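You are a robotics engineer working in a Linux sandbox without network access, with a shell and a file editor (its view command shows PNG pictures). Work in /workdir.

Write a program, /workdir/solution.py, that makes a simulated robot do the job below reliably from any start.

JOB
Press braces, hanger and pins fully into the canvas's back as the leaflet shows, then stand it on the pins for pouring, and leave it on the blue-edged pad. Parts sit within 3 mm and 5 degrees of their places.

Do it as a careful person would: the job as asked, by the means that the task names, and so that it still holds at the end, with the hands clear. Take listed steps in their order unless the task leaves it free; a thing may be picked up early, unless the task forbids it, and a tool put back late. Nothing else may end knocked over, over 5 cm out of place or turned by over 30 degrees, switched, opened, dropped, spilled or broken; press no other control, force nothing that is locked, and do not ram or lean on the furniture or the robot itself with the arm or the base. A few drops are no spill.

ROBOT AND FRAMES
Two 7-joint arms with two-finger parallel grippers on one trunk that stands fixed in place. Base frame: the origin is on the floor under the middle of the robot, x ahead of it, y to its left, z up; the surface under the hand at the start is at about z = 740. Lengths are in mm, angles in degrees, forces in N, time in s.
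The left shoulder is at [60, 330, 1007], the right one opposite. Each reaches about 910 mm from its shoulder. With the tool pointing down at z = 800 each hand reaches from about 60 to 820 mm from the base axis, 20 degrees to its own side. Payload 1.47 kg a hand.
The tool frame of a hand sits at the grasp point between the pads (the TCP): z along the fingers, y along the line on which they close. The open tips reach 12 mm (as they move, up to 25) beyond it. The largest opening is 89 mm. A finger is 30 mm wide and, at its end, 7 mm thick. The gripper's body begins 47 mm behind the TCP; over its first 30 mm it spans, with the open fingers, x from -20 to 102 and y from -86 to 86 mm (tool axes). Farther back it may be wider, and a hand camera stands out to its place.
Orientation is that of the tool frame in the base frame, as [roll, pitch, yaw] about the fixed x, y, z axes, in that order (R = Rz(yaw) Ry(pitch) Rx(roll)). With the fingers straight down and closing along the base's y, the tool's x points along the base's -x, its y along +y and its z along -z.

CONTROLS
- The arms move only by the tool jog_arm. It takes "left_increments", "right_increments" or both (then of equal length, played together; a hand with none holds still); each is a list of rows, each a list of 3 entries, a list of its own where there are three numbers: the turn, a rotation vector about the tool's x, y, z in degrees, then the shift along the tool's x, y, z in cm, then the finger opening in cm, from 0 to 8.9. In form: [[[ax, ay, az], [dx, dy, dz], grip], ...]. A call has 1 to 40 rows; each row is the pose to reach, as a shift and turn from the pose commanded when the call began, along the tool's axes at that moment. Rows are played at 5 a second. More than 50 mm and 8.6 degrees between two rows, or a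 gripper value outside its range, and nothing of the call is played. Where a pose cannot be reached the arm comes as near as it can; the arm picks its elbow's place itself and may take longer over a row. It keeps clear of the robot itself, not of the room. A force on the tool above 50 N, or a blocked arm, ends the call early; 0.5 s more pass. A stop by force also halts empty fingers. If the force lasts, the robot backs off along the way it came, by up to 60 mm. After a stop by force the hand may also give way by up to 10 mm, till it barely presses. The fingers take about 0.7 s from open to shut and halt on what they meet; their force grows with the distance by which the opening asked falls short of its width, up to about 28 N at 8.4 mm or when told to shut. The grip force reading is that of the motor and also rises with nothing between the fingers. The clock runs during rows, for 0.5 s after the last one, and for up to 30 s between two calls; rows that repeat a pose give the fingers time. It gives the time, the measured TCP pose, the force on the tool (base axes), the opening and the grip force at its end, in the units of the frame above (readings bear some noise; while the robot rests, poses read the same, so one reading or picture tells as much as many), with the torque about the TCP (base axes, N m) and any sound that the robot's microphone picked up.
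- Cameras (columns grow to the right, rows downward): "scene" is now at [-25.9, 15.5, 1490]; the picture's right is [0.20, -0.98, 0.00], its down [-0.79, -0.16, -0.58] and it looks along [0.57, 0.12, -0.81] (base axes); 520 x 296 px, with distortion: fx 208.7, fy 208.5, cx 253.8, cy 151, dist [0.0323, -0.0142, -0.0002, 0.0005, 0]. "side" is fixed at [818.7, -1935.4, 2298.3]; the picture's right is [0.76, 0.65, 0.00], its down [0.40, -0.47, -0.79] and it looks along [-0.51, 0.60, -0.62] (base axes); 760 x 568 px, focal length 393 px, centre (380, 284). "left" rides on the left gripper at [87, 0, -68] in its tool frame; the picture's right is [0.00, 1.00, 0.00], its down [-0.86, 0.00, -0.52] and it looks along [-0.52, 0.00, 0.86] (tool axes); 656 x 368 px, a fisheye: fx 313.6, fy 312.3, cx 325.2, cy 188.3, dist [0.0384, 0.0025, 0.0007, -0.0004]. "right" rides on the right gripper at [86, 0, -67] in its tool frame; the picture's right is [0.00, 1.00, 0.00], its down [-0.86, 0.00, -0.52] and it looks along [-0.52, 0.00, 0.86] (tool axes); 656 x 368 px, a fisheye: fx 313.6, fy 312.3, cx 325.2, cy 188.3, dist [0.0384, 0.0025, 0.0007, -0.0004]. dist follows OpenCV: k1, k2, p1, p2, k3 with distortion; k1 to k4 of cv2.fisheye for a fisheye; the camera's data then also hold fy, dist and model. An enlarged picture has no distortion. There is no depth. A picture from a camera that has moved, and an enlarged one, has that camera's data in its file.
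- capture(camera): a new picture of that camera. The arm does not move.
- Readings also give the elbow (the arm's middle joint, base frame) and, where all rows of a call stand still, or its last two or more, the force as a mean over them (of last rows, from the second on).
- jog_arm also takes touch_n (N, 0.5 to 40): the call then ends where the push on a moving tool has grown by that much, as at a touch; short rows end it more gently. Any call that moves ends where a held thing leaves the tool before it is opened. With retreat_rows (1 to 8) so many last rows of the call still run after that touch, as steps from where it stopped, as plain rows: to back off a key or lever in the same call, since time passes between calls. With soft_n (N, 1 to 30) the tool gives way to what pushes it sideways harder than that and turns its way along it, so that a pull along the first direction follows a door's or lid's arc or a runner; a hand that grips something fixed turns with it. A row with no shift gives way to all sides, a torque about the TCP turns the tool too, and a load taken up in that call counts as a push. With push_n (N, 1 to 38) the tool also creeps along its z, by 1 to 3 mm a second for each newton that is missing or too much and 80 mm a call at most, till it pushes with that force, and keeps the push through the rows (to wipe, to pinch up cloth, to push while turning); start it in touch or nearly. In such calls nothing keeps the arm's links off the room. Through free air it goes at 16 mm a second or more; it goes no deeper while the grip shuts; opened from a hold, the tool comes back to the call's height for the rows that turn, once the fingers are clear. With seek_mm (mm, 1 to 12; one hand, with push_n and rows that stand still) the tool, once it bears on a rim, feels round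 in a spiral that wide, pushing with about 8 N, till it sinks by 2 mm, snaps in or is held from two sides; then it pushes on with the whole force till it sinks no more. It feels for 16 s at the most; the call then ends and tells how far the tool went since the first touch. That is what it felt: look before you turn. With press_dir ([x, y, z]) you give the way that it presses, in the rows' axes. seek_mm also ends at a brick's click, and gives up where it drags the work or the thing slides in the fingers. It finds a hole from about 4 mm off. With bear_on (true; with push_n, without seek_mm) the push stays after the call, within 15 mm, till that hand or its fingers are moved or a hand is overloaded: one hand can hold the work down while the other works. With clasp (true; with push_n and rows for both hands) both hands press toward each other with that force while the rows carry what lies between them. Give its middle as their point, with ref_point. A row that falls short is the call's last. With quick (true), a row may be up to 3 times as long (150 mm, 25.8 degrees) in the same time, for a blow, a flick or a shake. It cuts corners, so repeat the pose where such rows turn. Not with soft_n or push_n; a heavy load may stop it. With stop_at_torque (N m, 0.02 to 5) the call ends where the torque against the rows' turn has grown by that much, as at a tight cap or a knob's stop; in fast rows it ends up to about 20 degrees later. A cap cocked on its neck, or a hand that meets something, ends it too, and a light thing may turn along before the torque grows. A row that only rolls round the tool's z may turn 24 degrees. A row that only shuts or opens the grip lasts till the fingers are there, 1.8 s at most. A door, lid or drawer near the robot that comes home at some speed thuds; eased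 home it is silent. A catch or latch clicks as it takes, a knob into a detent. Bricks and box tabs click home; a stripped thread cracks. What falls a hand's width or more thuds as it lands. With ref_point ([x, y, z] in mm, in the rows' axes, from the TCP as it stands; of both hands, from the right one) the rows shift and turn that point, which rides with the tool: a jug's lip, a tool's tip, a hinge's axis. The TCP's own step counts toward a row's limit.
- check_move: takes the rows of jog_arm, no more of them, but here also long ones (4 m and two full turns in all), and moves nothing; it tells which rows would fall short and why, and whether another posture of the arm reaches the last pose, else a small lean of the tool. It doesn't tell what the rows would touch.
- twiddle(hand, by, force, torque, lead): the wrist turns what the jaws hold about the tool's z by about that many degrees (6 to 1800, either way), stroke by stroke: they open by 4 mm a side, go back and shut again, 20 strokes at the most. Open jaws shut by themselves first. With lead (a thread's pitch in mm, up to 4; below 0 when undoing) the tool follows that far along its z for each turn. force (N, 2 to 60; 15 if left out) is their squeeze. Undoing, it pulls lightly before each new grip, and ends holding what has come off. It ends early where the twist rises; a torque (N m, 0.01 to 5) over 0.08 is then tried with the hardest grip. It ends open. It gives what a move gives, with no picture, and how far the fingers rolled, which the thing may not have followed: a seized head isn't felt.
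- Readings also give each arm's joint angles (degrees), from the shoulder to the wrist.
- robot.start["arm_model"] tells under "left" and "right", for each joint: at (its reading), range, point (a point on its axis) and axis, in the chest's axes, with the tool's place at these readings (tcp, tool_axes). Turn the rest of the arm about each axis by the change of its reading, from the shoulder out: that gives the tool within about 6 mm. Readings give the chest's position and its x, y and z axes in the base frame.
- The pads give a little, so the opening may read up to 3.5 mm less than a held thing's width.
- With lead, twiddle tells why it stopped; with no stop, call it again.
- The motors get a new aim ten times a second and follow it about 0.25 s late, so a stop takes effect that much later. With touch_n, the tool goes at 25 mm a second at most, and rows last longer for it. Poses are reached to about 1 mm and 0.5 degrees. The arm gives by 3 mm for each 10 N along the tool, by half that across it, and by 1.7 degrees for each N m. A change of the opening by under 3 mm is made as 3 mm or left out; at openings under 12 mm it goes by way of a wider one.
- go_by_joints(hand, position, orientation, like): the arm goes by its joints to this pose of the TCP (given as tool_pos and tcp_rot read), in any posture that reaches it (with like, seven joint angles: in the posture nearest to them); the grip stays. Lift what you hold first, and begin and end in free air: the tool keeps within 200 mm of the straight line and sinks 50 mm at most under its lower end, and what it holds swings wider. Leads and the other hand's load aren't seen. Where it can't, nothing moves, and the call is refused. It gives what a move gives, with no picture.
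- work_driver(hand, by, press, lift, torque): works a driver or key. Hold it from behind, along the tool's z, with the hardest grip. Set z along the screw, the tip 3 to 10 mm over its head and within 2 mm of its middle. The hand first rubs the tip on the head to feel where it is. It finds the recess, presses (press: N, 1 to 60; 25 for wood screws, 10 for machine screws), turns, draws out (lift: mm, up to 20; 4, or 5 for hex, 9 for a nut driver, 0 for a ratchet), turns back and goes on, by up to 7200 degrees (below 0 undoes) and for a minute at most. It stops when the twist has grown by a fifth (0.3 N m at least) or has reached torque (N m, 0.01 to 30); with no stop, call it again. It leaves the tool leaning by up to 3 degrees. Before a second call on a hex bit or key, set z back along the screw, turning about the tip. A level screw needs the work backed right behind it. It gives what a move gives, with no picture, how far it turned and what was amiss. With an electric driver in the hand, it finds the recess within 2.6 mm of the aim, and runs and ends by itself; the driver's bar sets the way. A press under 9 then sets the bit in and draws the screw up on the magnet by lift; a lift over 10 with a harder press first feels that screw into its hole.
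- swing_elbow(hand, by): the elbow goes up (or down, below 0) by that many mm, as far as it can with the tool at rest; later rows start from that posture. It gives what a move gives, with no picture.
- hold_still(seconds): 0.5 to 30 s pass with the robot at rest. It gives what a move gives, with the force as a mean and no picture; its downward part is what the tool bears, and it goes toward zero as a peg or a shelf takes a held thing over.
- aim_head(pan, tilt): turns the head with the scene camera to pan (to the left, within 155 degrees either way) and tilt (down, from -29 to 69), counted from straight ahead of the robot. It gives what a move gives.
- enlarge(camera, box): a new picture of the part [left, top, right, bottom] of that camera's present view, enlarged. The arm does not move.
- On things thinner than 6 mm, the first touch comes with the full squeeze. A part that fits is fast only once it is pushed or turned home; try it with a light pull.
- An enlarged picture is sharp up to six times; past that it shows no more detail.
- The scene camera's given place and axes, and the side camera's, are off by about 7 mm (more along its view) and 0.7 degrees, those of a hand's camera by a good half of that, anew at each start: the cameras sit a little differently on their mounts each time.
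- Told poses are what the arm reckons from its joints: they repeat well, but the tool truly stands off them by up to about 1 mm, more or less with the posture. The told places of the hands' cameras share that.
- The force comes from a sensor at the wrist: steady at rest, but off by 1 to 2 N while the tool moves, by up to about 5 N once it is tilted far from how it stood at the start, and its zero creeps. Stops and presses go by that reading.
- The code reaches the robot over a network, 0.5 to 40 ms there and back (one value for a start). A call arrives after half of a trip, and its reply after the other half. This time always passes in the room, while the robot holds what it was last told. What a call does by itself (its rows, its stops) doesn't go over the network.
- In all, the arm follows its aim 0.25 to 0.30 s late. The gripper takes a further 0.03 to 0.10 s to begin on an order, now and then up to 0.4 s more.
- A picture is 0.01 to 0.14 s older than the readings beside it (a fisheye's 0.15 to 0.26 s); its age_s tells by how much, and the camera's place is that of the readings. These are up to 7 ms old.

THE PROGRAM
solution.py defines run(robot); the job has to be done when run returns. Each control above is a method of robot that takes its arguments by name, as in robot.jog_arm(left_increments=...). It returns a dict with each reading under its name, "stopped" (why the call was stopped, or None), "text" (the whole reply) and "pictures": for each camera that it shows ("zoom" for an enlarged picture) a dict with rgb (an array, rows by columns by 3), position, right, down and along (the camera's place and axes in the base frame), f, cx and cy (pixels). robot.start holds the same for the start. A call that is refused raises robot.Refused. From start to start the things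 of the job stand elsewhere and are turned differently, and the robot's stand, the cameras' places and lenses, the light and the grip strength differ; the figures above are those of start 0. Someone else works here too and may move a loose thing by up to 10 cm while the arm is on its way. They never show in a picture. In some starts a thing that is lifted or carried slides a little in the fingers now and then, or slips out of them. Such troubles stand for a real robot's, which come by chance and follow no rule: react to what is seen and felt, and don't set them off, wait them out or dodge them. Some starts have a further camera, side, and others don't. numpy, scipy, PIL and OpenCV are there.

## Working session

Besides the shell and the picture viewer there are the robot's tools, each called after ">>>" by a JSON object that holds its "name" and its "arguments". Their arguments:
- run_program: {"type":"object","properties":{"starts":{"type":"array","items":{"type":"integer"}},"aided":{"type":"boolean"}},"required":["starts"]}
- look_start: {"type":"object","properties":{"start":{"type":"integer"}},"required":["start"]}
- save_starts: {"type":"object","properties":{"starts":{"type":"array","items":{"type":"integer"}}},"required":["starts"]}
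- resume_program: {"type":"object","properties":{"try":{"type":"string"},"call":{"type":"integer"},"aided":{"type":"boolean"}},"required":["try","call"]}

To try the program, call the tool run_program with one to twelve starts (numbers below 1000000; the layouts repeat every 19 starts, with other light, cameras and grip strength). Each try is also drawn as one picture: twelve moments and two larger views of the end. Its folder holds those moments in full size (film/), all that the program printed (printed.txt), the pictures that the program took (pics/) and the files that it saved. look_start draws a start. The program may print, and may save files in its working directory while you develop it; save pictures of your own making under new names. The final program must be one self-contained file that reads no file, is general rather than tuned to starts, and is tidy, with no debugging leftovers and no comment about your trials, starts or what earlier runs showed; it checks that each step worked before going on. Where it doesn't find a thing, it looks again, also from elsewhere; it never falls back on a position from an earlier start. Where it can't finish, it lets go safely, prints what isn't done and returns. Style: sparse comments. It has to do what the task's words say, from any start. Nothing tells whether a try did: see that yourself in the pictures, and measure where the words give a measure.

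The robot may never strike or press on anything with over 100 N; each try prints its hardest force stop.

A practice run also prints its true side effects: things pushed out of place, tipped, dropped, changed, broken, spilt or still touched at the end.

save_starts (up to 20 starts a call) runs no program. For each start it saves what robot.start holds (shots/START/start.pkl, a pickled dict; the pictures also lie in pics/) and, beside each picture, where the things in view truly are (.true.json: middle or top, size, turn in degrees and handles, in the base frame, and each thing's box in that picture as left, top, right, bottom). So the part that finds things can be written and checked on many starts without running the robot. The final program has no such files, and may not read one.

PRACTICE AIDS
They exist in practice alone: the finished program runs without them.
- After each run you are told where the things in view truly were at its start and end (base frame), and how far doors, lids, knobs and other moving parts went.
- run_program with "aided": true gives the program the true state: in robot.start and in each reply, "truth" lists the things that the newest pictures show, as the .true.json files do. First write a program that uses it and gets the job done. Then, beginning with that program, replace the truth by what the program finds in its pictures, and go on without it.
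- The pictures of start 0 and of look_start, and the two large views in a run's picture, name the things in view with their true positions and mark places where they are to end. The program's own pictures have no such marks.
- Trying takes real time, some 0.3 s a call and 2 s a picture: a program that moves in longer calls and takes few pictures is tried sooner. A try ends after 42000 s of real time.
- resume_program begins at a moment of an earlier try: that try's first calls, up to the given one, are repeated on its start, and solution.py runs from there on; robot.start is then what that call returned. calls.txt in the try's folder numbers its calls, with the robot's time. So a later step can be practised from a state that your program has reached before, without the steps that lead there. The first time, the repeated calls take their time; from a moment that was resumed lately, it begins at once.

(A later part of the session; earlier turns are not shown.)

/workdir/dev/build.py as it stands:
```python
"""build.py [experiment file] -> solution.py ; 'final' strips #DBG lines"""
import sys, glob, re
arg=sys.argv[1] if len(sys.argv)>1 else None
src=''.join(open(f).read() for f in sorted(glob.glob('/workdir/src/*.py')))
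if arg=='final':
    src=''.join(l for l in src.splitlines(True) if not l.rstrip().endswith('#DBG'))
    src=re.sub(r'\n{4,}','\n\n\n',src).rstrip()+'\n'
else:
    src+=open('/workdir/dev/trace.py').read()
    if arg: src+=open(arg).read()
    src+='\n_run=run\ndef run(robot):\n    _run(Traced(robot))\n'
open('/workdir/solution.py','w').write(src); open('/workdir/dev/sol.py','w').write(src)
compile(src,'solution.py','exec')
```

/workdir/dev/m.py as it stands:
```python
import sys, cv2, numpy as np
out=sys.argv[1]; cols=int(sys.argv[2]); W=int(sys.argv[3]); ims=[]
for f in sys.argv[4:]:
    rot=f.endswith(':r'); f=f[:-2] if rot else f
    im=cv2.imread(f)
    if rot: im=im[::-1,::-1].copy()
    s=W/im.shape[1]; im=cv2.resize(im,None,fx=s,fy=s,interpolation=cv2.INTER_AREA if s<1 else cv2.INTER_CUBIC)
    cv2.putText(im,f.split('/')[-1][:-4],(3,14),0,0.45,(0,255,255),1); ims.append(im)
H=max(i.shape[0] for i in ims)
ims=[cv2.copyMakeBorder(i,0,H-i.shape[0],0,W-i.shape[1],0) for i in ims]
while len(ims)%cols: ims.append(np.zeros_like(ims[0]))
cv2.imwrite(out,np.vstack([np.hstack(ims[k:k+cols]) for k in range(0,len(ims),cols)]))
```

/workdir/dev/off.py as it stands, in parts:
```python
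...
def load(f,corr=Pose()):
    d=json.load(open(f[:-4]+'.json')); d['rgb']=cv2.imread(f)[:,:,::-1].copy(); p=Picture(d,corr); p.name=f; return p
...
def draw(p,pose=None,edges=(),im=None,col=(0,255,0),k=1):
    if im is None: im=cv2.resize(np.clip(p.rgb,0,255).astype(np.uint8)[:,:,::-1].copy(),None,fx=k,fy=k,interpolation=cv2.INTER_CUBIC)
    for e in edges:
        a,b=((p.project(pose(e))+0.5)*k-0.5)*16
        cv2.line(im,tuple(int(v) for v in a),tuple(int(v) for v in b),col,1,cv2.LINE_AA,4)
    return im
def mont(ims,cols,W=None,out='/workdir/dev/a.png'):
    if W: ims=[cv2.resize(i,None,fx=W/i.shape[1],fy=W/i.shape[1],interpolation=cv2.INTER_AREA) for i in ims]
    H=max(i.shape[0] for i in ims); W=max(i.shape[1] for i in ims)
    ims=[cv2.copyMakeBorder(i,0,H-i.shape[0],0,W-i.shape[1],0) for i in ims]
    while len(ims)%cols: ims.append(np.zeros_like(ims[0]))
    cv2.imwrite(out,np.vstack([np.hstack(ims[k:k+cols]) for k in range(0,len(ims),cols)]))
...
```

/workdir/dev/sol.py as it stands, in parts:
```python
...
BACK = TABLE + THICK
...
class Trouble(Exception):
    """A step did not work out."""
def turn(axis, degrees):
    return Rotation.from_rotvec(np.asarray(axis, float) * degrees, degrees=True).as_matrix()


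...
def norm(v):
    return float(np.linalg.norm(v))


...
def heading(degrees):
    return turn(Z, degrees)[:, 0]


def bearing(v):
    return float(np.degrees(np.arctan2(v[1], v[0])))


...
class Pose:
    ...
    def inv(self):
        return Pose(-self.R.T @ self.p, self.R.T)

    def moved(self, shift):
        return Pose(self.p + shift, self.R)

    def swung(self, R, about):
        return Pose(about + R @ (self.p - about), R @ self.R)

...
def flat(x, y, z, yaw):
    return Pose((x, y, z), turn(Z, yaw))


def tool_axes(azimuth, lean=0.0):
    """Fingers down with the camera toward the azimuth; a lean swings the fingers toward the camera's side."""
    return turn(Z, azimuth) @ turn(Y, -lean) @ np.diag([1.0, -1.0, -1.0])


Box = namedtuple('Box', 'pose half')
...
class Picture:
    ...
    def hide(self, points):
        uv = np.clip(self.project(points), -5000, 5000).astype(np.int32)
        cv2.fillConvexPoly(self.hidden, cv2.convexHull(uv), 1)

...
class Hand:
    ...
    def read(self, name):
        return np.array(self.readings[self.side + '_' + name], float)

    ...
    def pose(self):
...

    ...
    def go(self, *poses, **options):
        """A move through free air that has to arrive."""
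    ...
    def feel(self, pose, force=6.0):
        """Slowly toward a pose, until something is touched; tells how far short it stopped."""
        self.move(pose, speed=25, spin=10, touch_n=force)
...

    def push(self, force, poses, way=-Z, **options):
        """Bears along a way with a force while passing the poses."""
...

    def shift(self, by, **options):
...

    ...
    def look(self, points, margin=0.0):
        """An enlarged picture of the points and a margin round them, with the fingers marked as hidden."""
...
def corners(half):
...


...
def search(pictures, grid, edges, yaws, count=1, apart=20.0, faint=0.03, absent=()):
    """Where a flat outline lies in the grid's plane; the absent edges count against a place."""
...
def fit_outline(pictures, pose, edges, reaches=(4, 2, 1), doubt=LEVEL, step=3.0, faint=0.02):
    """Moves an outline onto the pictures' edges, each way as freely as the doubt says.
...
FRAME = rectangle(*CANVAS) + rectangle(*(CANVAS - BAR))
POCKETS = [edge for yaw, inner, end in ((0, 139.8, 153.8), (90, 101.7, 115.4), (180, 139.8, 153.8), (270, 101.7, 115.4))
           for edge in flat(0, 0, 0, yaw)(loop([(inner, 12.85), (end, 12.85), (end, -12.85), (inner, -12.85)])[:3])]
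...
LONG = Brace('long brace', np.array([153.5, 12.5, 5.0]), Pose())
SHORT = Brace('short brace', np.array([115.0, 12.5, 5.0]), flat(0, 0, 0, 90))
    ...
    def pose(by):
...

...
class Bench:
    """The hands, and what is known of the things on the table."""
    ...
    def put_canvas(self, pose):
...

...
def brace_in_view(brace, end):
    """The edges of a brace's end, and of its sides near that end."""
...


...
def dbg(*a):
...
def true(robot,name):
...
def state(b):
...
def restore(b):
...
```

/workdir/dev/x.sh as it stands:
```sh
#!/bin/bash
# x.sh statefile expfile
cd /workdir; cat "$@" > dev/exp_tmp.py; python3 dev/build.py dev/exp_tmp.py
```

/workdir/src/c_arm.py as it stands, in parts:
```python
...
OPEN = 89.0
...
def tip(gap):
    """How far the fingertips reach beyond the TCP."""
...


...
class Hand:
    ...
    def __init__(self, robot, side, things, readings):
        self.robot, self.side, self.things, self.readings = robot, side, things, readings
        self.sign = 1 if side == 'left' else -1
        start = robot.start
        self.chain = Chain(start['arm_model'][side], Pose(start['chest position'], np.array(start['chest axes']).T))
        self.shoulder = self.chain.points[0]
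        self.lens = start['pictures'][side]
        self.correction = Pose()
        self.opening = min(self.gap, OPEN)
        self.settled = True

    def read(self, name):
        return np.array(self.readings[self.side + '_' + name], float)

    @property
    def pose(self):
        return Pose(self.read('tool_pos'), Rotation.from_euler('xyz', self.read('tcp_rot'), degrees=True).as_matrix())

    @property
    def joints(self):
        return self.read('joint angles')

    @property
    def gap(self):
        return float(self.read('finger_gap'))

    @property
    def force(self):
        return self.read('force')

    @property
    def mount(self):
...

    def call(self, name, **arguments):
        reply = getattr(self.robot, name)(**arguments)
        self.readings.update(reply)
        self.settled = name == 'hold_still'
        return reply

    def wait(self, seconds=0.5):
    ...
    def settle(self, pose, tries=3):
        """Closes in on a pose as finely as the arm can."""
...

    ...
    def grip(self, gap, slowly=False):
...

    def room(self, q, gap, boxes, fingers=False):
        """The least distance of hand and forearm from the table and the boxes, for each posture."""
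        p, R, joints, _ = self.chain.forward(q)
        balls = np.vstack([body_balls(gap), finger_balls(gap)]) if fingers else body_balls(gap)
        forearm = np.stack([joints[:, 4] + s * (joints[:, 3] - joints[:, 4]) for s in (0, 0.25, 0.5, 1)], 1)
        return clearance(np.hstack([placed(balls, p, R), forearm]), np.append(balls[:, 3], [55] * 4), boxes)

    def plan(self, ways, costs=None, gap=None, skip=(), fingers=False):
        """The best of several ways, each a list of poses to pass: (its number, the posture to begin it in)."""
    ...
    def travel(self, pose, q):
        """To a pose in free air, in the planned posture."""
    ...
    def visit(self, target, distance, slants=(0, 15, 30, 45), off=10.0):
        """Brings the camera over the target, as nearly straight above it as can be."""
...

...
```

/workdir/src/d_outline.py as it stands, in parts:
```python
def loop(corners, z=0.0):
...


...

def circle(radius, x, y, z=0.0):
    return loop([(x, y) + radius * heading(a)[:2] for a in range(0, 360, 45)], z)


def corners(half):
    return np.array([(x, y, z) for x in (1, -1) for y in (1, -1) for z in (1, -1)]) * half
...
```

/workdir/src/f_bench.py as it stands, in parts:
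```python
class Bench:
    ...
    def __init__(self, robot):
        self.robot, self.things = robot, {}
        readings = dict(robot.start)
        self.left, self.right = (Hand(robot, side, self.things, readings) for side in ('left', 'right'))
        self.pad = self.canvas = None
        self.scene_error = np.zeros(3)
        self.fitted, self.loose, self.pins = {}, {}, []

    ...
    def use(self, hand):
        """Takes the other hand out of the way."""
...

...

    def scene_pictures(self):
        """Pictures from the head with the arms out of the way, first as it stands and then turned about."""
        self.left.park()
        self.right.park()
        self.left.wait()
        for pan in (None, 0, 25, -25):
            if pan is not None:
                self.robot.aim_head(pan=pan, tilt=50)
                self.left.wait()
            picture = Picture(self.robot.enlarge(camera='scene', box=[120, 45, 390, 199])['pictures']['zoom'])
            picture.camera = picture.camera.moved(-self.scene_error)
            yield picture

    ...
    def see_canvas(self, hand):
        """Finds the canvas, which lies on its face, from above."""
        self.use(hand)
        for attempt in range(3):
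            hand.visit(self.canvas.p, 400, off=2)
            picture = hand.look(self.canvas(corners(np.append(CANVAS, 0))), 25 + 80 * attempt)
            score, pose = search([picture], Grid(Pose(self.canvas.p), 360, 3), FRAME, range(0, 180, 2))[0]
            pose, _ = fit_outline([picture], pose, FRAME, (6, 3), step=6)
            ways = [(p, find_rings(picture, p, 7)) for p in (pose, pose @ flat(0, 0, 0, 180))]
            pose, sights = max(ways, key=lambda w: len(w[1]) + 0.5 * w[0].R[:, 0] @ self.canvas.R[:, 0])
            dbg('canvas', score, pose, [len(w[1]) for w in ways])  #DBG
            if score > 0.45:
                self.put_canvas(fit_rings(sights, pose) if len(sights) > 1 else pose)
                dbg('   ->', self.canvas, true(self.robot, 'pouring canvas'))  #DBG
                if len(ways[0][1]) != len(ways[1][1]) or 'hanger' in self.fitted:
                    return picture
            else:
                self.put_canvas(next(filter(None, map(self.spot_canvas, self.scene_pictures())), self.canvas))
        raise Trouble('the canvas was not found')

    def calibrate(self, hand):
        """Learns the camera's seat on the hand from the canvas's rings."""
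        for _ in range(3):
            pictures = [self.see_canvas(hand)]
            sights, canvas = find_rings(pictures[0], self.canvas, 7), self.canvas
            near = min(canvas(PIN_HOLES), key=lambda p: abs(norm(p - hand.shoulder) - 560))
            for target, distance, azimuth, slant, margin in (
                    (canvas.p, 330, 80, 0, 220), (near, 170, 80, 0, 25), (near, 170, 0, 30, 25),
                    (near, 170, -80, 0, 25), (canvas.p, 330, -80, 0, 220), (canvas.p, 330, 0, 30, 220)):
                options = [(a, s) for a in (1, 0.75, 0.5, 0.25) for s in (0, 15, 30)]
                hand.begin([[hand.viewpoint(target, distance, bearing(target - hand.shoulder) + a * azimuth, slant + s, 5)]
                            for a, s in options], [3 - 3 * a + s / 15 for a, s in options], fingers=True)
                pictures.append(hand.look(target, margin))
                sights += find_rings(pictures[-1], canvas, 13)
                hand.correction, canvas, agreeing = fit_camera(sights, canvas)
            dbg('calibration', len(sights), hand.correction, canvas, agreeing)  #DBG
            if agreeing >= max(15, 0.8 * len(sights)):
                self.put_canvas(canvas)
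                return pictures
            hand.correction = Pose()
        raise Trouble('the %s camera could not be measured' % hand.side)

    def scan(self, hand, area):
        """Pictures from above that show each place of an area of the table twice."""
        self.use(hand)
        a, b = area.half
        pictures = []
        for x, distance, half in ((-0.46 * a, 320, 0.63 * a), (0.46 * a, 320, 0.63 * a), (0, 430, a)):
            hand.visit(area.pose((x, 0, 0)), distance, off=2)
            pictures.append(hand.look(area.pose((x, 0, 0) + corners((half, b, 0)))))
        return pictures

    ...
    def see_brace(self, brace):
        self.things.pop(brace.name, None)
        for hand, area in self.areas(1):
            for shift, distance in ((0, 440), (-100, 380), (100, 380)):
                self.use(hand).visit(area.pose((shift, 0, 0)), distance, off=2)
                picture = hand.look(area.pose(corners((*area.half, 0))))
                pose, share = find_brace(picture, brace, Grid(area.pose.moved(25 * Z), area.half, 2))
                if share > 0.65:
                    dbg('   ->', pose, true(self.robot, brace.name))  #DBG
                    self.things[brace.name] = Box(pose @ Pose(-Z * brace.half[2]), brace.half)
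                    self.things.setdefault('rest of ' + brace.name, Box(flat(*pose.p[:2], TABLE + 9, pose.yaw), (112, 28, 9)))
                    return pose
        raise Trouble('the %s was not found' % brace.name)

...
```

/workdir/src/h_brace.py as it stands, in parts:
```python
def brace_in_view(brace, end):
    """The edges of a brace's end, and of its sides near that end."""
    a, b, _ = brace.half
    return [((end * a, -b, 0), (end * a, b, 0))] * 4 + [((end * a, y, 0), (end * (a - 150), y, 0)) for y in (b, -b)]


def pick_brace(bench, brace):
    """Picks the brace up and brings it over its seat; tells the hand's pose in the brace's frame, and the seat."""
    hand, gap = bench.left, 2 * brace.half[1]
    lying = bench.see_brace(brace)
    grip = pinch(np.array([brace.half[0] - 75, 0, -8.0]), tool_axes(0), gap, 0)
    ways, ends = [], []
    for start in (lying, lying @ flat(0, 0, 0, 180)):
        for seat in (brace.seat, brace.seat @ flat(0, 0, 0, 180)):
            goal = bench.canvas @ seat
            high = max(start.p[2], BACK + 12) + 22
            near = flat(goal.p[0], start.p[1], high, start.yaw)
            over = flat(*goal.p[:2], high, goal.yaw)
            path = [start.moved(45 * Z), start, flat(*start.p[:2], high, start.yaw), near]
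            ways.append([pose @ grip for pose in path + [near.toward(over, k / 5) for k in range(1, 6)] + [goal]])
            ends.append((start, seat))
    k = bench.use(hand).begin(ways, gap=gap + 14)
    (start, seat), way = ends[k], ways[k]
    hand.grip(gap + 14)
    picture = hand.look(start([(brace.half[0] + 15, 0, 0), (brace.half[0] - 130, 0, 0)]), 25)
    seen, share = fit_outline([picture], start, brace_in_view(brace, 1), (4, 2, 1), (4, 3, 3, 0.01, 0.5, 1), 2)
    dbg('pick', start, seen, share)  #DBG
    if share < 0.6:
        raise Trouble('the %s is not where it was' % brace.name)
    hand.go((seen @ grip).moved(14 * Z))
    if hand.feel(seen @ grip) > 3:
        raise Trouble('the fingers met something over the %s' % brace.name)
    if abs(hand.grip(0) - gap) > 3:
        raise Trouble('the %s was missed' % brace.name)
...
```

>>> {"name": "resume_program", "arguments": {"try": "011_start10", "call": 157}}

```text
start 10: the program ran to its end; ended at 264 s after 52 calls; force stops 0; side effects: brace long is still touched; picture: runs/014_start10/film.png
truly, at the start (base frame, mm): blue-edged pad top [705.0, -30.0, 740.0], turned -90.0 degrees; pouring canvas middle [692.0, 13.0, 749.0], turned -93.0 degrees; long brace middle [643.0, 341.0, 765.0], turned -8.0 degrees; short brace middle [635.0, 286.0, 765.0], turned -98.0 degrees; sawtooth hanger middle [559.0, -430.0, 746.0], turned -57.0 degrees; red push pin middle [821.0, -363.0, 750.0], turned -32.0 degrees; red push pin middle [655.0, -488.0, 750.0], turned -24.0 degrees; red push pin middle [779.0, -418.0, 750.0], turned -5.0 degrees; red push pin middle [549.0, -325.0, 750.0], turned -151.0 degrees; pin block middle [692.0, -334.0, 750.0], turned -99.0 degrees; brace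 rest middle [639.0, 313.0, 750.0], turned -98.0 degrees
truly, at the end (base frame, mm): blue-edged pad top [705.0, -30.0, 740.0], turned -90.0 degrees; pouring canvas middle [635.0, -44.0, 749.0], turned 91.0 degrees; long brace middle [634.0, -44.0, 808.0], turned 91.0 degrees; short brace middle [635.0, 286.0, 765.0], turned -98.0 degrees; sawtooth hanger middle [559.0, -430.0, 746.0], turned -57.0 degrees; red push pin middle [821.0, -363.0, 750.0], turned -32.0 degrees; red push pin middle [655.0, -488.0, 750.0], turned -24.0 degrees; red push pin middle [779.0, -418.0, 750.0], turned -5.0 degrees; red push pin middle [549.0, -325.0, 750.0], turned -151.0 degrees; brace rest middle [639.0, 313.0, 750.0], turned -98.0 degrees; leaflet middle [996.0, 27.0, 873.0], turned -97.0 degrees; pin block middle [692.0, -334.0, 750.0], turned -99.0 degrees
```

```bash
cd /workdir && grep -v '^  #' runs/014_start10/log.txt | cut -c1-400
```

```text
(0, 0, 0) (0, 0, 0) 1 0 {} err [0.3 0.  0.4] [ 0.1 -0.   0. ] [ 40.4  44.3 -18.5  78.   14.6  60.2 110.1]
['stopped', 'text', 'clock', 'left_tool_pos', 'left_tcp_rot', 'left_force', 'left_mean force', 'left_torque', 'left_finger_gap', 'left_gripper_force', 'left_joint angles', 'left_elbow', 'right_tool_pos', 'right_tcp_rot', 'right_force', 'right_mean force', 'right_torque', 'right_finger_gap', 'right_gripper_force', 'right_joint angles', 'right_elbow', "left joints allow a turn about the tool's z of"
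(0, 0, 0) (0, 0, 0) 1 0 {} err [0.3 0.  0.5] [ 0.1 -0.   0. ] [ 40.4  44.3 -18.5  78.1  14.6  60.2 110.1]
(0, 0, 0) (0, 0, 0) 1 0 {} err [0.3 0.  0.5] [ 0.1 -0.   0. ] [ 40.4  44.3 -18.5  78.1  14.6  60.2 110.1]
(0, 0, 0) (0, 0, 0) 1 0 {} err [0.3 0.  0.5] [ 0.1 -0.   0. ] [ 40.4  44.3 -18.5  78.1  14.6  60.2 110.1]
(0.3, 0, 0) (0, 0, 0) 1 0 {} err [-0.   0.   0.5] [ 0.1 -0.   0. ] [ 40.4  44.3 -18.5  78.1  14.6  60.2 110.1]
(0.3, 0, 0) (0, 0, 0) 1 0 {} err [0.8  0.12 0.5 ] [ 0.1 -0.   0. ] [ 40.3  44.2 -18.5  78.2  14.6  60.1 110. ]
(0.3, 0, 0) (0, 0, 0) 1 0 {} err [0.4  0.12 0.4 ] [ 0.1 -0.   0. ] [ 40.3  44.2 -18.5  78.2  14.6  60.1 110. ]
(0.3, 0, 0) (0, 0, 0) 1 0 {} err [0.1  0.12 0.5 ] [ 0.1 -0.   0. ] [ 40.3  44.2 -18.5  78.2  14.6  60.1 110. ]
(0.3, 0, 0) (0, 0, 0) 1 0 {} err [-0.2   0.12  0.5 ] [ 0.1 -0.   0. ] [ 40.3  44.2 -18.5  78.2  14.6  60.1 110. ]
(0.3, 0, 0) (0, 0, 0) 1 0 {} err [0.8  0.13 1.01] [ 0.1 -0.   0. ] [ 40.2  44.1 -18.5  78.4  14.6  60.  109.9]
(-0.3, 0, 0) (0, 0, 0) 1 0 {} err [0.9  0.13 0.91] [ 0.1 -0.   0. ] [ 40.3  44.1 -18.5  78.4  14.6  60.  109.9]
(-0.3, 0, 0) (0, 0, 0) 1 0 {} err [0.09 0.22 0.9 ] [ 0.1 -0.   0. ] [ 40.3  44.2 -18.5  78.2  14.6  60.1 110. ]
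(-0.3, 0, 0) (0, 0, 0) 1 0 {} err [0.49 0.22 1.  ] [ 0.1 -0.   0. ] [ 40.3  44.2 -18.5  78.3  14.6  60.1 110. ]
(-0.3, 0, 0) (0, 0, 0) 1 0 {} err [0.79 0.22 1.  ] [ 0.1 -0.   0. ] [ 40.3  44.2 -18.5  78.3  14.6  60.1 110. ]
(-0.3, 0, 0) (0, 0, 0) 1 0 {} err [1.09 0.22 1.  ] [ 0.1 -0.   0. ] [ 40.3  44.2 -18.5  78.3  14.6  60.1 110. ]
(-0.3, 0, 0) (0, 0, 0) 1 0 {} err [ 0.2 -0.2  1.3] [ 0.1 -0.   0. ] [ 40.4  44.3 -18.5  78.1  14.6  60.1 110.1]
(0, 1, 0) (0, 0, 0) 1 0 {} err [0.29 0.1  0.3 ] [ 0.1 -0.   0. ] [ 40.2  44.4 -18.5  77.7  14.6  60.4 110.1]
(0, 1, 0) (0, 0, 0) 1 0 {} err [ 0.47 -0.09  0.9 ] [ 0.1 -0.   0. ] [ 40.1  44.7 -18.4  77.4  14.7  60.5 110.1]
(0, 1, 0) (0, 0, 0) 1 0 {} err [ 0.46 -0.19  1.2 ] [ 0.1 -0.   0. ] [ 40.   44.9 -18.4  77.1  14.7  60.6 110. ]
(0, 1, 0) (0, 0, 0) 1 0 {} err [0.25 0.   0.3 ] [ 0.1 -0.   0. ] [ 39.9  45.  -18.4  76.7  14.7  60.8 110. ]
(0, -1, 0) (0, 0, 0) 1 0 {} err [ 0.57 -0.49  0.6 ] [ 0.1 -0.   0. ] [ 40.1  44.8 -18.4  77.2  14.7  60.6 110.1]
(0, -1, 0) (0, 0, 0) 1 0 {} err [ 0.28 -0.1   0.5 ] [ 0.1 -0.   0. ] [ 40.2  44.6 -18.4  77.5  14.6  60.4 110.1]
(0, -1, 0) (0, 0, 0) 1 0 {} err [ 0.39 -0.1   0.4 ] [ 0.1 -0.   0. ] [ 40.3  44.4 -18.5  77.9  14.6  60.3 110.1]
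(0, -1, 0) (0, 0, 0) 1 0 {} err [ 0.3 -0.2  0.9] [ 0.1 -0.   0. ] [ 40.4  44.2 -18.5  78.2  14.6  60.1 110.1]
(0, 0, 0) (0, 0, 0.2) 1 0 {} err [ 0.2 -0.3  0.8] [0.1 0.1 0.4] [ 40.3  44.2 -18.4  78.2  14.5  60.1 109.7]
(0, 0, 0) (0, 0, 0.2) 1 0 {} err [ 0.3 -0.3  0.9] [0.1 0.1 0.1] [ 40.3  44.2 -18.4  78.2  14.5  60.1 109.7]
(0, 0, 0) (0, 0, 0.2) 1 0 {} err [ 0.3 -0.3  0.9] [ 0.1  0.1 -0.1] [ 40.3  44.2 -18.4  78.2  14.5  60.1 109.7]
(0, 0, 0) (0, 0, 0.2) 1 0 {} err [ 0.2 -0.3  1. ] [0.1 0.1 0.3] [ 40.3  44.2 -18.3  78.2  14.4  60.2 109.3]
(0, 0, 0) (0, 0, -0.2) 1 0 {} err [ 0.3 -0.3  1.1] [0.1 0.1 0.4] [ 40.3  44.2 -18.3  78.2  14.4  60.1 109.3]
(0, 0, 0) (0, 0, -0.2) 1 0 {} err [ 0.6 -0.5  0.1] [0.1 0.2 0.1] [ 40.4  44.2 -18.5  78.1  14.4  60.3 109.8]
(0, 0, 0) (0, 0, -0.2) 1 0 {} err [ 0.6  -0.49  0.2 ] [0.1 0.2 0.3] [ 40.4  44.2 -18.5  78.1  14.4  60.3 109.8]
(0, 0, 0) (0, 0, -0.2) 1 0 {} err [0.89 0.91 0.4 ] [ 0.2 -0.2  0. ] [ 40.1  44.3 -18.4  78.   14.8  60.2 109.9]
(0, 0, -15) (0, 0, 0) 2 0 {} err [0.74 0.51 1.1 ] [ 0.2 -0.2  0. ] [ 40.2  43.2 -18.6  77.3  14.4  61.9 110.2]
(0, 0, 15) (0, 0, 0) 4 0 {} err [0.4 0.2 0.7] [ 0.1 -0.3  0.1] [ 40.1  44.2 -18.3  78.1  14.7  60.1 110. ]
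(0, 0, -15) (0, 0, 0) 2 0 {} err [0.95 0.11 0.8 ] [ 0.2 -0.2  0. ] [ 40.2  43.2 -18.5  77.4  14.4  61.9 110.2]
(0, 0, 15) (0, 0, 0) 4 0 {} err [0.5  0.11 0.9 ] [ 0.2 -0.2  0. ] [ 40.1  44.2 -18.2  78.1  14.7  60.1 110. ]
(0, 0, -15) (0, 0, 0) 2 0 {} err [ 0.75 -0.19  0.5 ] [ 0.1 -0.2  0. ] [ 40.2  43.  -18.5  77.6  14.3  61.8 110.2]
(0, 0, 15) (0, 0, 0) 4 0 {} err [0.39 0.2  0.9 ] [ 0.2 -0.2  0. ] [ 40.   44.2 -18.2  78.1  14.6  60.1 110. ]
(0, 0, -15) (0, 0, 0) 2 5 {} err [0.45 0.4  0.5 ] [ 0.2 -0.2  0. ] [ 40.1  43.1 -18.4  77.4  14.3  61.9 110.2]
(0, 0, 15) (0, 0, 0) 4 5 {} err [0.29 0.5  0.8 ] [ 0.2 -0.2  0. ] [ 40.   44.2 -18.1  78.1  14.6  60.1 110. ]
(0, 0, -15) (0, 0, 0) 2 5 {} err [0.55 0.21 0.9 ] [ 0.2 -0.2  0. ] [ 40.1  43.1 -18.3  77.5  14.2  61.8 110.3]
(0, 0, 15) (0, 0, 0) 4 5 {} err [0.09 0.3  0.7 ] [ 0.1 -0.2  0. ] [ 40.   44.2 -18.   78.1  14.5  60.1 110.1]
(0, 0, 0) (0, 0, 0) 1 8 {} err [0.19 0.3  0.7 ] [ 0.2 -0.2  0. ] [ 40.   44.2 -18.   78.1  14.5  60.1 110.1]
(0, 0, -15) (0, 0, 0) 2 0 {} err [0.45 0.   0.5 ] [ 0.2 -0.2  0. ] [ 40.1  43.1 -18.3  77.4  14.2  61.9 110.3]
(0, 0, 15) (0, 0, 0) 15 0 {'touch_n': 5} err [0.29 0.4  0.7 ] [ 0.2 -0.2  0. ] [ 39.9  44.2 -18.   78.   14.5  60.1 110.1]
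(0, 0, -15) (0, 0, 0) 2 0 {} err [0.45 0.   0.7 ] [ 0.2 -0.2  0. ] [ 40.   43.1 -18.2  77.4  14.1  61.8 110.3]
(0, 0, 15) (0, 0, 0) 15 0 {'touch_n': 5} err [ 0.4 -0.2  1.2] [ 0.2 -0.2  0. ] [ 39.9  44.1 -17.9  78.3  14.5  60.  110.1]
```

```bash
cd /workdir && cat > dev/exp_ins.py <<'E'

def sight(b,L,brace,held,seat):
    goal=b.canvas@seat
    pic=L.look(goal([(brace.half[0]+30,0,0),(0,0,0)]),25)
    now=L.pose@held
    seen,share=fit_outline([pic],now,brace_in_view(brace,1),(3,1.5,0.8),(3,1,0.01,0.01,0.01,0.5),2)
    pic.hide(seen(corners(brace.half+(1.5,1.5,1))-Z*5))
    canvas,s2=fit_outline([pic],b.canvas,FRAME+3*POCKETS,(4,2,1),(4,4,0.01,0.01,0.01,1),2)
    dbg('sight',L.pose.inv()@seen,share,canvas,s2)
    b.put_canvas(canvas)
    return L.pose.inv()@seen
def run(robot):
    b=Bench(robot); restore(b); L=b.left
    held=Pose([-77.87058937364577, -0.08746599059890059, 15.4],np.diag([1.,-1,-1]))
    seat=LONG.seat
    for off,mode in (((0,1.0,0),'wig'),((0,2,0),'wig'),((1.5,0,0),'wig'),((0,0,0.6),'wig'),((-1.2,-1.2,-0.7),'wig'),((1.2,1.2,0.7),'wig'),((0,2,0),'seek'),((1.2,1.2,0.7),'seek')):
        L.go((b.canvas@seat).moved(22*Z)@held.inv())
        held=sight(b,L,LONG,held,seat)
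        goal=b.canvas@seat@flat(off[0],off[1],0,off[2])
        L.go(goal.moved(13*Z)@held.inv())
        short=L.feel(goal.moved(3*Z)@held.inv(),4)
        dbg('OFF',off,mode,'short',short,(b.canvas@seat).inv()@L.pose@held,L.force,L.read('torque'))
        if short>2.5:
            here=L.pose@held
            if mode=='wig':
                P=[here@flat(r*np.cos(a),r*np.sin(a),0,0.5*r*np.sin(1.7*a))@held.inv() for r,a in zip(np.linspace(0.6,2.2,39),np.arange(39)*0.8)]+[L.pose]
                r=L.push(5,P)
            else:
                r=L.push(9,[L.pose]*3,seek_mm=3); dbg(r['text'].split('\n')[-3:])
            dbg('   after',(b.canvas@seat).inv()@L.pose@held,L.force,L.read('torque'))
        L.shift(20*Z,speed=40)
E
dev/x.sh runs/011_start10/state157.py dev/exp_ins.py
```

```text
(no output)
```

>>> {"name": "resume_program", "arguments": {"try": "011_start10", "call": 157}}

```text
start 10: the program ran to its end; ended at 284 s after 55 calls; force stops 0; side effects: brace long is still touched; picture: runs/015_start10/film.png
truly, at the start (base frame, mm): blue-edged pad top [705.0, -30.0, 740.0], turned -90.0 degrees; pouring canvas middle [692.0, 13.0, 749.0], turned -93.0 degrees; long brace middle [643.0, 341.0, 765.0], turned -8.0 degrees; short brace middle [635.0, 286.0, 765.0], turned -98.0 degrees; sawtooth hanger middle [559.0, -430.0, 746.0], turned -57.0 degrees; red push pin middle [821.0, -363.0, 750.0], turned -32.0 degrees; red push pin middle [655.0, -488.0, 750.0], turned -24.0 degrees; red push pin middle [779.0, -418.0, 750.0], turned -5.0 degrees; red push pin middle [549.0, -325.0, 750.0], turned -151.0 degrees; pin block middle [692.0, -334.0, 750.0], turned -99.0 degrees; brace rest middle [639.0, 313.0, 750.0], turned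 -98.0 degrees
truly, at the end (base frame, mm): blue-edged pad top [705.0, -30.0, 740.0], turned -90.0 degrees; pouring canvas middle [629.0, -42.0, 749.0], turned 92.0 degrees; long brace middle [628.0, -41.0, 780.0], turned 91.0 degrees; short brace middle [635.0, 286.0, 765.0], turned -98.0 degrees; sawtooth hanger middle [559.0, -430.0, 746.0], turned -57.0 degrees; red push pin middle [821.0, -363.0, 750.0], turned -32.0 degrees; red push pin middle [655.0, -488.0, 750.0], turned -24.0 degrees; red push pin middle [779.0, -418.0, 750.0], turned -5.0 degrees; red push pin middle [549.0, -325.0, 750.0], turned -151.0 degrees; brace rest middle [639.0, 313.0, 750.0], turned -98.0 degrees; leaflet middle [996.0, 27.0, 873.0], turned -97.0 degrees; pin block middle [692.0, -334.0, 750.0], turned -99.0 degrees
```

```bash
cd /workdir && grep -v '^  #' runs/015_start10/log.txt | cut -c1-400; grep heard runs/015_start10/log.txt | cut -c1-300
```

```text
sight <[-77.6   0.1  15.4] [180.   -0.    0.1]> 0.89 <[635.7 -44.  758. ] [-0.  -0.  90.5]> 0.85
OFF (0, 1.0, 0) wig short 0.23 <[0.2 1.4 3. ] [ 0.2  0.  -0.1]> [ 0.4 -0.3 -0.3] [0.03 0.01 0.04]
sight <[-77.7   0.   15.4] [180.  -0.   0.]> 0.92 <[633.  -43.7 758. ] [-0.   0.  90.3]> 0.83
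OFF (0, 2, 0) wig short 7.14 <[-0.7  1.9 10.1] [ 0.2  0.  -0. ]> [ 0.3 -0.3 -0.5] [ 0.08  0.04 -0.01]
   after <[-0.8  1.1  1.1] [-0.1  0.2  0.2]> [ 2.3 -0.4  3. ] [ 0.01  0.11 -0.04]
sight <[-77.6  -0.   15.4] [180.   -0.    0.1]> 0.91 <[631.2 -43.5 758. ] [-0.   0.  90.3]> 0.82
OFF (1.5, 0, 0) wig short 5.57 <[ 0.7 -0.1  8.4] [ 0.  -0.1  0.2]> [ 0.1 -0.2 -0.4] [0.06 0.01 0.01]
   after <[ 1.8 -1.2  0.9] [-0.1  0.4  0.2]> [1.  0.1 3.7] [0.03 0.23 0.02]
sight <[-77.8  -0.1  15.4] [180.   -0.    0.2]> 0.93 <[631.5 -43.7 758. ] [-0.   0.  90.3]> 0.37
OFF (0, 0, 0.6) wig short 2.16 <[-0.6 -0.6  6. ] [-0.3  0.7  0.5]> [-0.2  0.2  1.6] [-0.37  0.01 -0.06]
sight <[-77.3  -0.2  15.4] [180.   -0.    0.2]> 0.91 <[630.3 -43.7 758. ] [-0.   0.  90.5]> 0.33
OFF (-1.2, -1.2, -0.7) wig short 5.96 <[-0.8 -2.1  8.9] [ 0.2  0.  -0.5]> [0.1 0.  0.1] [0.07 0.02 0.01]
   after <[-1.1 -3.1  8.4] [-0.1  0.4 -0.3]> [ 1.1 -0.1  3.1] [0.09 0.01 0.03]
sight <[-77.6  -0.5  15.4] [180.   -0.    0.2]> 0.92 <[630.5 -43.7 758. ] [-0.   0.  90.6]> 0.39
OFF (1.2, 1.2, 0.7) wig short 4.51 <[1.5 1.2 7.5] [-0.1  0.   0.7]> [ 0.3  0.1 -0.4] [0.03 0.06 0.  ]
   after <[ 1.   0.3 -1.1] [-0.1  0.   0.8]> [ 1.3 -0.4  3.1] [ 0.19  0.03 -0.01]
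sight <[-77.6  -0.4  15.4] [180.   -0.    0.3]> 0.91 <[629.2 -43.6 758. ] [-0.   0.  90.5]> 0.33
OFF (0, 2, 0) seek short 0.74 <[-0.3  2.   3.1] [-0.   0.6 -0.1]> [ 0.1 -0.7  0.5] [-0.18  0.04 -0.02]
sight <[-77.4  -0.5  15.4] [180.   -0.    0.3]> 0.91 <[629.2 -42.3 758. ] [-0.   0.  90.4]> 0.59
OFF (1.2, 1.2, 0.7) seek short 0.50 <[0.7 1.1 3.1] [-0.   0.1  0.8]> [ 0.3 -0.4 -0.6] [0.03 0.01 0.01]
```

```bash
cd /workdir && cat > dev/t9.py <<'E'
from off import *
import re
class B: pass
src=open('/workdir/runs/011_start10/state157.py').read()
corr=eval(re.search(r'b.left.correction=(.*)',src).group(1))
F=sorted(glob.glob('/workdir/runs/015_start10/pics/*zoom.png'))[-8:]
ims=[]
for f,c in ((F[0],flat(635.7,-44,758,90.5)),(F[4],flat(630.3,-43.7,758,90.5))):
    p=load(f,corr); ims.append(draw(p,c,FRAME+POCKETS))
mont(ims,2)
E
cd dev && python3 t9.py
```

```text
(no output)
```

View /workdir/dev/a.png

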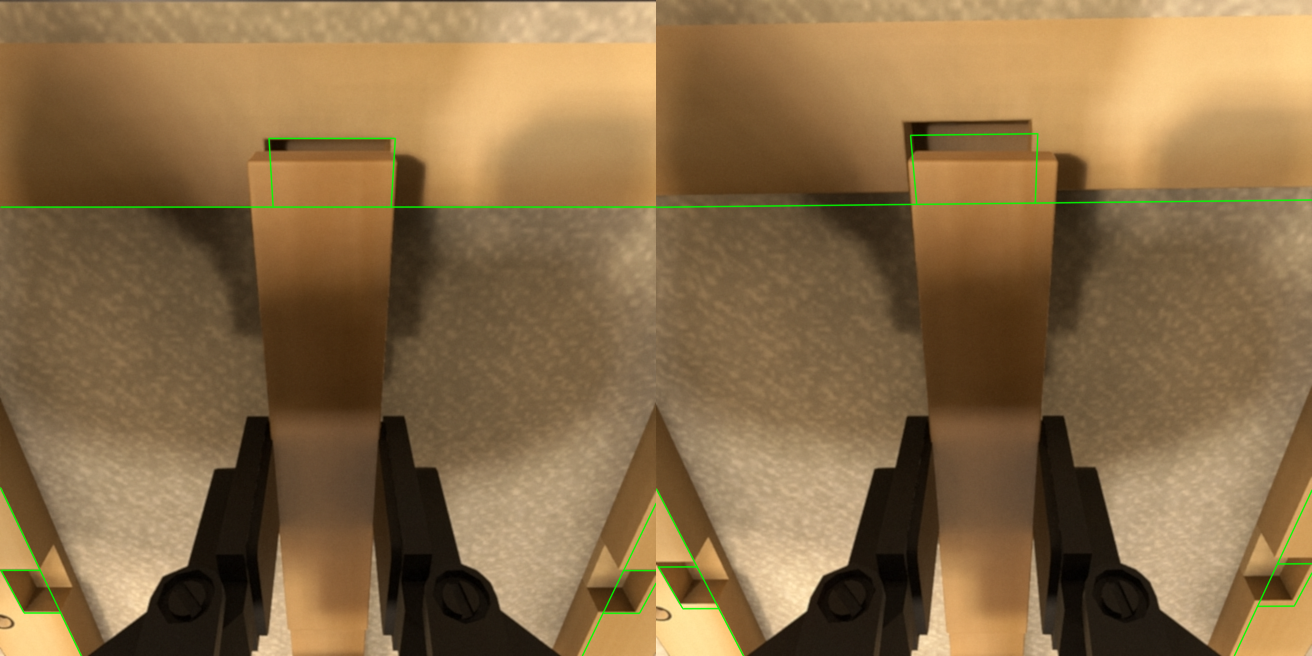

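```bash
cd /workdir
python3 - <<'E'
import re
s=open('src/c_arm.py').read()
s=s.replace("""        self.settled = True

    def read""","""        self.settled = True
        self.snaps = 0

    def read""")
s=s.replace("""        self.settled = name == 'hold_still'
        return reply""","""        self.settled = name == 'hold_still'
        self.snaps += 'snap' in str(reply.get('heard'))
        return reply""")
open('src/c_arm.py','w').write(s)

s=open('src/d_outline.py').read()
s=s.replace('''def circle(radius, x, y, z=0.0):
    return loop([(x, y) + radius * heading(a)[:2] for a in range(0, 360, 45)], z)


''','')
s+='''def refit(pictures, pose, edges, shifts, *arguments):
    """The best of several fits, begun from the pose shifted in its own axes."""
    return max((fit_outline(pictures, pose @ Pose(shift), edges, *arguments) for shift in shifts), key=lambda fit: fit[1])


'''
open('src/d_outline.py','w').write(s)

s=open('src/f_bench.py').read()
s=s.replace('''    def calibrate(self, hand):''','''    def check_canvas(self, picture):
        """Corrects the canvas's place from a close picture; tells whether it was there."""
        for name in self.fitted:
            if 'brace' not in name:
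                picture.hide(self.things[name].pose(corners(self.things[name].half + 3)))
        shifts = [(x, y, 0) for x in (0, -4, 4) for y in (0, -4, 4)]
        pose, share = refit([picture], self.canvas, FRAME + 3 * POCKETS, shifts, (3, 1.5, 1), (4, 4, 0.01, 0.01, 0.01, 1.5), 2.5)
        dbg('check canvas', pose, share)  #DBG
        if share > 0.5:
            self.put_canvas(pose)
        return share > 0.5

    def calibrate(self, hand):''')
s=s.replace("self.fitted, self.loose, self.pins = {}, {}, []","self.fitted, self.pins = {}, []")
s=s.replace('''    def scene_pictures(self):''','''    def put_fitted(self, name, pose, half):
        self.fitted[name] = Box(pose, np.array(half))
        self.put_canvas(self.canvas)

    def scene_pictures(self):''')
open('src/f_bench.py','w').write(s)
E
cat > src/g_press.py <<'E'
def fingertips_at(place, azimuth, lean):
    """The pose of a shut hand that bears on a place from above."""
    return Pose(place, tool_axes(azimuth, lean)) @ Pose((13 * np.sign(lean), 0, -tip(0) - 2 * np.tan(np.radians(abs(lean)))))


def bring_fingertips(bench, place, skip):
    """Brings a shut hand over a place, as upright as can be; tells the hand, and its pose when it bears there."""
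    options = [(a, lean) for lean in (0, 12, 25, 40) for a in (0, -40, 40, -80, 80)]
    for leans in ((0,), (12, 25, 40)):
        for hand in sorted((bench.left, bench.right), key=lambda h: norm(h.pose.p - place)):
            chosen = [(a, lean) for a, lean in options if lean in leans]
            poses = [fingertips_at(place, bearing(place - hand.shoulder) + a, lean) for a, lean in chosen]
            found = hand.plan([[pose.moved(35 * Z), pose.moved(-4 * Z)] for pose in poses],
                              [lean / 8 + abs(a) / 200 for a, lean in chosen], 0, skip)
            if found:
                bench.use(hand).travel(poses[found[0]].moved(35 * Z), found[1])
                return hand, poses[found[0]]
    raise Trouble('no hand reaches the place to press')


def press(bench, spot, name):
    """Presses hard on a spot, given in the canvas's frame; tells whether it snapped, and how far it stands proud."""
    hand, pose = bring_fingertips(bench, bench.canvas(spot), ['canvas', name])
    snaps = hand.snaps
    hand.grip(0)
    hand.go(pose.moved(16 * Z))
    hand.feel(pose.moved(-3 * Z), 4)
    first = hand.pose.p[2] - pose.p[2]
    for _ in range(2):
        if hand.snaps == snaps:
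            hand.push(38, [hand.pose] * 14)
    hand.push(3, [hand.pose] * 8)
    proud = hand.pose.p[2] - pose.p[2]
    dbg('press', name, spot, first, proud, hand.snaps - snaps)  #DBG
    hand.go(hand.pose.moved(35 * Z))
    return hand.snaps > snaps, proud


def wiggle(hand, part, force, radius, twist=0.0):
    """Bears down lightly while the held part goes round a widening spiral, so that it drops into its seat."""
    here = hand.pose
    angles, radii = 0.8 * np.arange(39), np.linspace(0.3, 1, 39)
    hand.push(force, [here.swung(turn(Z, twist * r * np.sin(1.7 * a)), part).moved(radius * r * heading(np.degrees(a)))
                      for a, r in zip(angles, radii)] + [here])


E
python3 - <<'E'
s=open('/workdir/src/h_brace.py').read()
s=s.replace("brace.half[0] - 75, 0, -8.0","brace.half[0] - 70, 0, -8.0")
s=s.replace("""    a, b, _ = brace.half
    return [((end * a, -b, 0), (end * a, b, 0))] * 4 + [((end * a, y, 0), (end * (a - 150), y, 0)) for y in (b, -b)]
""","""    a, b, _ = brace.half - 0.15
    return [((a, -b, 0), (a, b, 0))] * 4 + [((a, y, 0), (a - 150, y, 0)) for y in (b, -b)]
""").replace("def brace_in_view(brace, end):","def brace_in_view(brace):").replace("brace_in_view(brace, 1)","brace_in_view(brace)")
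s=s.replace("tells the hand's pose in the brace's frame, and the seat","tells its pose in the hand, and the seat")
s+='''def aim_brace(bench, hand, brace, held, seat):
    """Looks at the held brace and the pocket under its end together; tells its pose in the hand."""
    for attempt in range(2):
        goal = bench.canvas @ seat
        hand.go(goal @ Pose((brace.half[0] + 5 - hand.mount.p[0], 0, 62), tool_axes(0)))
        picture = hand.look(goal([(brace.half[0] + 30, 0, 0), (0, 0, 0)]), 25)
        if abs(hand.gap - 2 * brace.half[1]) > 3:
            raise Trouble('the %s slipped out of the fingers' % brace.name)
        seen, share = refit([picture], hand.pose @ held, brace_in_view(brace), [(x, 0, 0) for x in (0, -6, 6)],
                            (3, 1.5, 0.8), (5, 1, 1, 0.01, 1, 0.5), 2)
        dbg('held', hand.pose.inv() @ seen, share)  #DBG
        if share < 0.6:
            raise Trouble('the %s has shifted in the fingers' % brace.name)
        held = hand.pose.inv() @ seen
        picture.hide(seen(corners(brace.half + (2, 2, 1)) - Z * brace.half[2]))
        if bench.check_canvas(picture):
            return held
        bench.see_canvas(hand)
    raise Trouble('the pockets for the %s were not found' % brace.name)


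def lay_brace(bench, brace):
    hand = bench.left
    held, seat = pick_brace(bench, brace)

    def height():
        return (hand.pose @ held).p[2] - BACK

    for _ in range(5):
        held = aim_brace(bench, hand, brace, held, seat)
        goal = bench.canvas @ seat @ held.inv()
        hand.go(goal.moved(15 * Z))
        hand.settle(goal.moved(15 * Z), 2)
        hand.feel(goal.moved(2 * Z), 4)
        dbg('lay', height(), hand.read('torque'))  #DBG
        if height() > 3.5:
            wiggle(hand, bench.canvas.p, 5, 2.2, 1.1)
            dbg('wiggled', height(), hand.read('torque'))  #DBG
        if height() < 4.5:
            hand.push(8, [hand.pose] * 5)
            hand.push(1, [hand.pose] * 4)
            hand.grip(2 * brace.half[1] + 14)
            return hand.go(hand.pose.moved(35 * Z))
        hand.go(hand.pose.moved(20 * Z), speed=50)
    raise Trouble('the %s did not go into its pockets' % brace.name)


def fit_brace(bench, brace):
    bench.see_canvas(bench.left)
    lay_brace(bench, brace)
    bench.see_canvas(bench.left)
    reach = brace.half[0] - 25
    for x in (28 * (brace is LONG), reach, -reach):
        snapped, proud = press(bench, brace.seat((x, 0, 0)), brace.name)
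        if snapped:
            return bench.put_fitted(brace.name, brace.seat @ Pose(-Z * brace.half[2]), brace.half)
    raise Trouble('the %s did not snap home' % brace.name)


'''
open('/workdir/src/h_brace.py','w').write(s)
s=open('/workdir/src/f_bench.py').read()
s=s.replace('''        self.use(hand)
        for attempt in range(3):
            hand.visit(self.canvas.p, 400, off=2)
''','''        self.use(hand)
        for attempt in range(3):
            hand.visit(self.canvas.p, 400, off=2)
            hand.clear_view()
''')
s=s.replace('''                self.use(hand).visit(area.pose((shift, 0, 0)), distance, off=2)
''','''                self.use(hand).visit(area.pose((shift, 0, 0)), distance, off=2)
                hand.clear_view()
''')
s=s.replace('''            hand.visit(area.pose((x, 0, 0)), distance, off=2)
''','''            hand.visit(area.pose((x, 0, 0)), distance, off=2)
            hand.clear_view()
''')
open('/workdir/src/f_bench.py','w').write(s)
s=open('/workdir/src/c_arm.py').read()
s=s.replace('''    def room(self, q,''','''    @property
    def holding(self):
        return self.opening == 0 and self.gap > 3

    def clear_view(self):
        if not self.holding and self.gap < OPEN - 3:
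            self.grip(OPEN)

    def room(self, q,''')
open('/workdir/src/c_arm.py','w').write(s)
E
cat > dev/exp_b2.py <<'E'

def run(robot):
    b=Bench(robot); restore(b)
    fit_brace(b,LONG); dbg(true(robot,'long brace'))
    fit_brace(b,SHORT); dbg(true(robot,'short brace'))
    state(b)
E
dev/x.sh runs/011_start10/state131.py dev/exp_b2.py
```

```text
(no output)
```

>>> {"name": "resume_program", "arguments": {"try": "011_start10", "call": 131, "aided": true}}

```text
start 10: the program crashed; ended at 186 s after 13 calls; force stops 0; side effects: none; picture: runs/016_start10/film.png
truly, at the start (base frame, mm): blue-edged pad top [705.0, -30.0, 740.0], turned -90.0 degrees; pouring canvas middle [692.0, 13.0, 749.0], turned -93.0 degrees; long brace middle [643.0, 341.0, 765.0], turned -8.0 degrees; short brace middle [635.0, 286.0, 765.0], turned -98.0 degrees; sawtooth hanger middle [559.0, -430.0, 746.0], turned -57.0 degrees; red push pin middle [821.0, -363.0, 750.0], turned -32.0 degrees; red push pin middle [655.0, -488.0, 750.0], turned -24.0 degrees; red push pin middle [779.0, -418.0, 750.0], turned -5.0 degrees; red push pin middle [549.0, -325.0, 750.0], turned -151.0 degrees; pin block middle [692.0, -334.0, 750.0], turned -99.0 degrees; brace rest middle [639.0, 313.0, 750.0], turned -98.0 degrees
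truly, at the end (base frame, mm): blue-edged pad top [705.0, -30.0, 740.0], turned -90.0 degrees; pouring canvas middle [635.0, -44.0, 749.0], turned 91.0 degrees; long brace middle [643.0, 341.0, 765.0], turned -8.0 degrees; short brace middle [635.0, 286.0, 765.0], turned -98.0 degrees; sawtooth hanger middle [559.0, -430.0, 746.0], turned -57.0 degrees; red push pin middle [821.0, -363.0, 750.0], turned -32.0 degrees; red push pin middle [655.0, -488.0, 750.0], turned -24.0 degrees; red push pin middle [779.0, -418.0, 750.0], turned -5.0 degrees; red push pin middle [549.0, -325.0, 750.0], turned -151.0 degrees; pin block middle [692.0, -334.0, 750.0], turned -99.0 degrees
Traceback (most recent call last):
  File "solution.py", line 1411, in run
    _run(Traced(robot))
    ~~~~^^^^^^^^^^^^^^^
  File "solution.py", line 1405, in run
    fit_brace(b,LONG); dbg(true(robot,'long brace'))
    ~~~~~~~~~^^^^^^^^
  File "solution.py", line 1340, in fit_brace
    bench.see_canvas(bench.left)
    ~~~~~~~~~~~~~~~~^^^^^^^^^^^^
  File "solution.py", line 1011, in see_canvas
    raise Trouble('the canvas was not found')
<run_path>.Trouble: the canvas was not found
```

```bash
cd /workdir && grep -v '^  #' runs/016_start10/log.txt | cut -c1-250; grep 'push_n' runs/016_start10/log.txt | sed 's/, .press_dir[^}]*//' | cut -c1-200
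```

```text
canvas 0.83 <[634.6 -44.2 758. ] [-0.  -0.  90.5]> [1, 1]
   -> <[634.6 -44.2 758. ] [-0.  -0.  90.5]> [{'centre': [635.0, -44.0, 749.0], 'yaw': 91.0, 'tilt': 0}]
canvas 0.83 <[634.9 -44.3 758. ] [-0.  -0.  90.5]> [0, 0]
   -> <[634.9 -44.3 758. ] [-0.  -0.  90.5]> [{'centre': [635.0, -44.0, 749.0], 'yaw': 91.0, 'tilt': 0}]
canvas 0.82 <[634.8 -44.4 758. ] [-0.  -0.  90.5]> [0, 0]
   -> <[634.8 -44.4 758. ] [-0.  -0.  90.5]> [{'centre': [635.0, -44.0, 749.0], 'yaw': 91.0, 'tilt': 0}]
```

```bash
cd /workdir && python3 dev/m.py dev/a.png 2 656 $(ls runs/016_start10/pics/*zoom.png | tail -3 | head -2); grep 'canvas' runs/011_start10/log.txt | grep -v '^  #' | cut -c1-150
```

```text
pad 0.26 <[700. -20. 740.] [0. 0. 0.]> canvas <[688.7  19.9 758. ] [ 0.  -0.  86.5]> leaflet <[899.8  45.7 740. ] [ -0.   0. -97.]>
canvas 0.63 <[683.4  18.9 758. ] [ -0.    0.  -93.4]> [1, 3]
canvas 0.69 <[687.4  15.4 758. ] [ -0.   -0.  -93.3]> [3, 5]
canvas 0.78 <[691.1  12.3 758. ] [ -0.   -0.  -93.7]> [2, 4]
canvas 0.68 <[634.8 -44.3 758. ] [-0.  -0.  90.5]> [3, 2]
```

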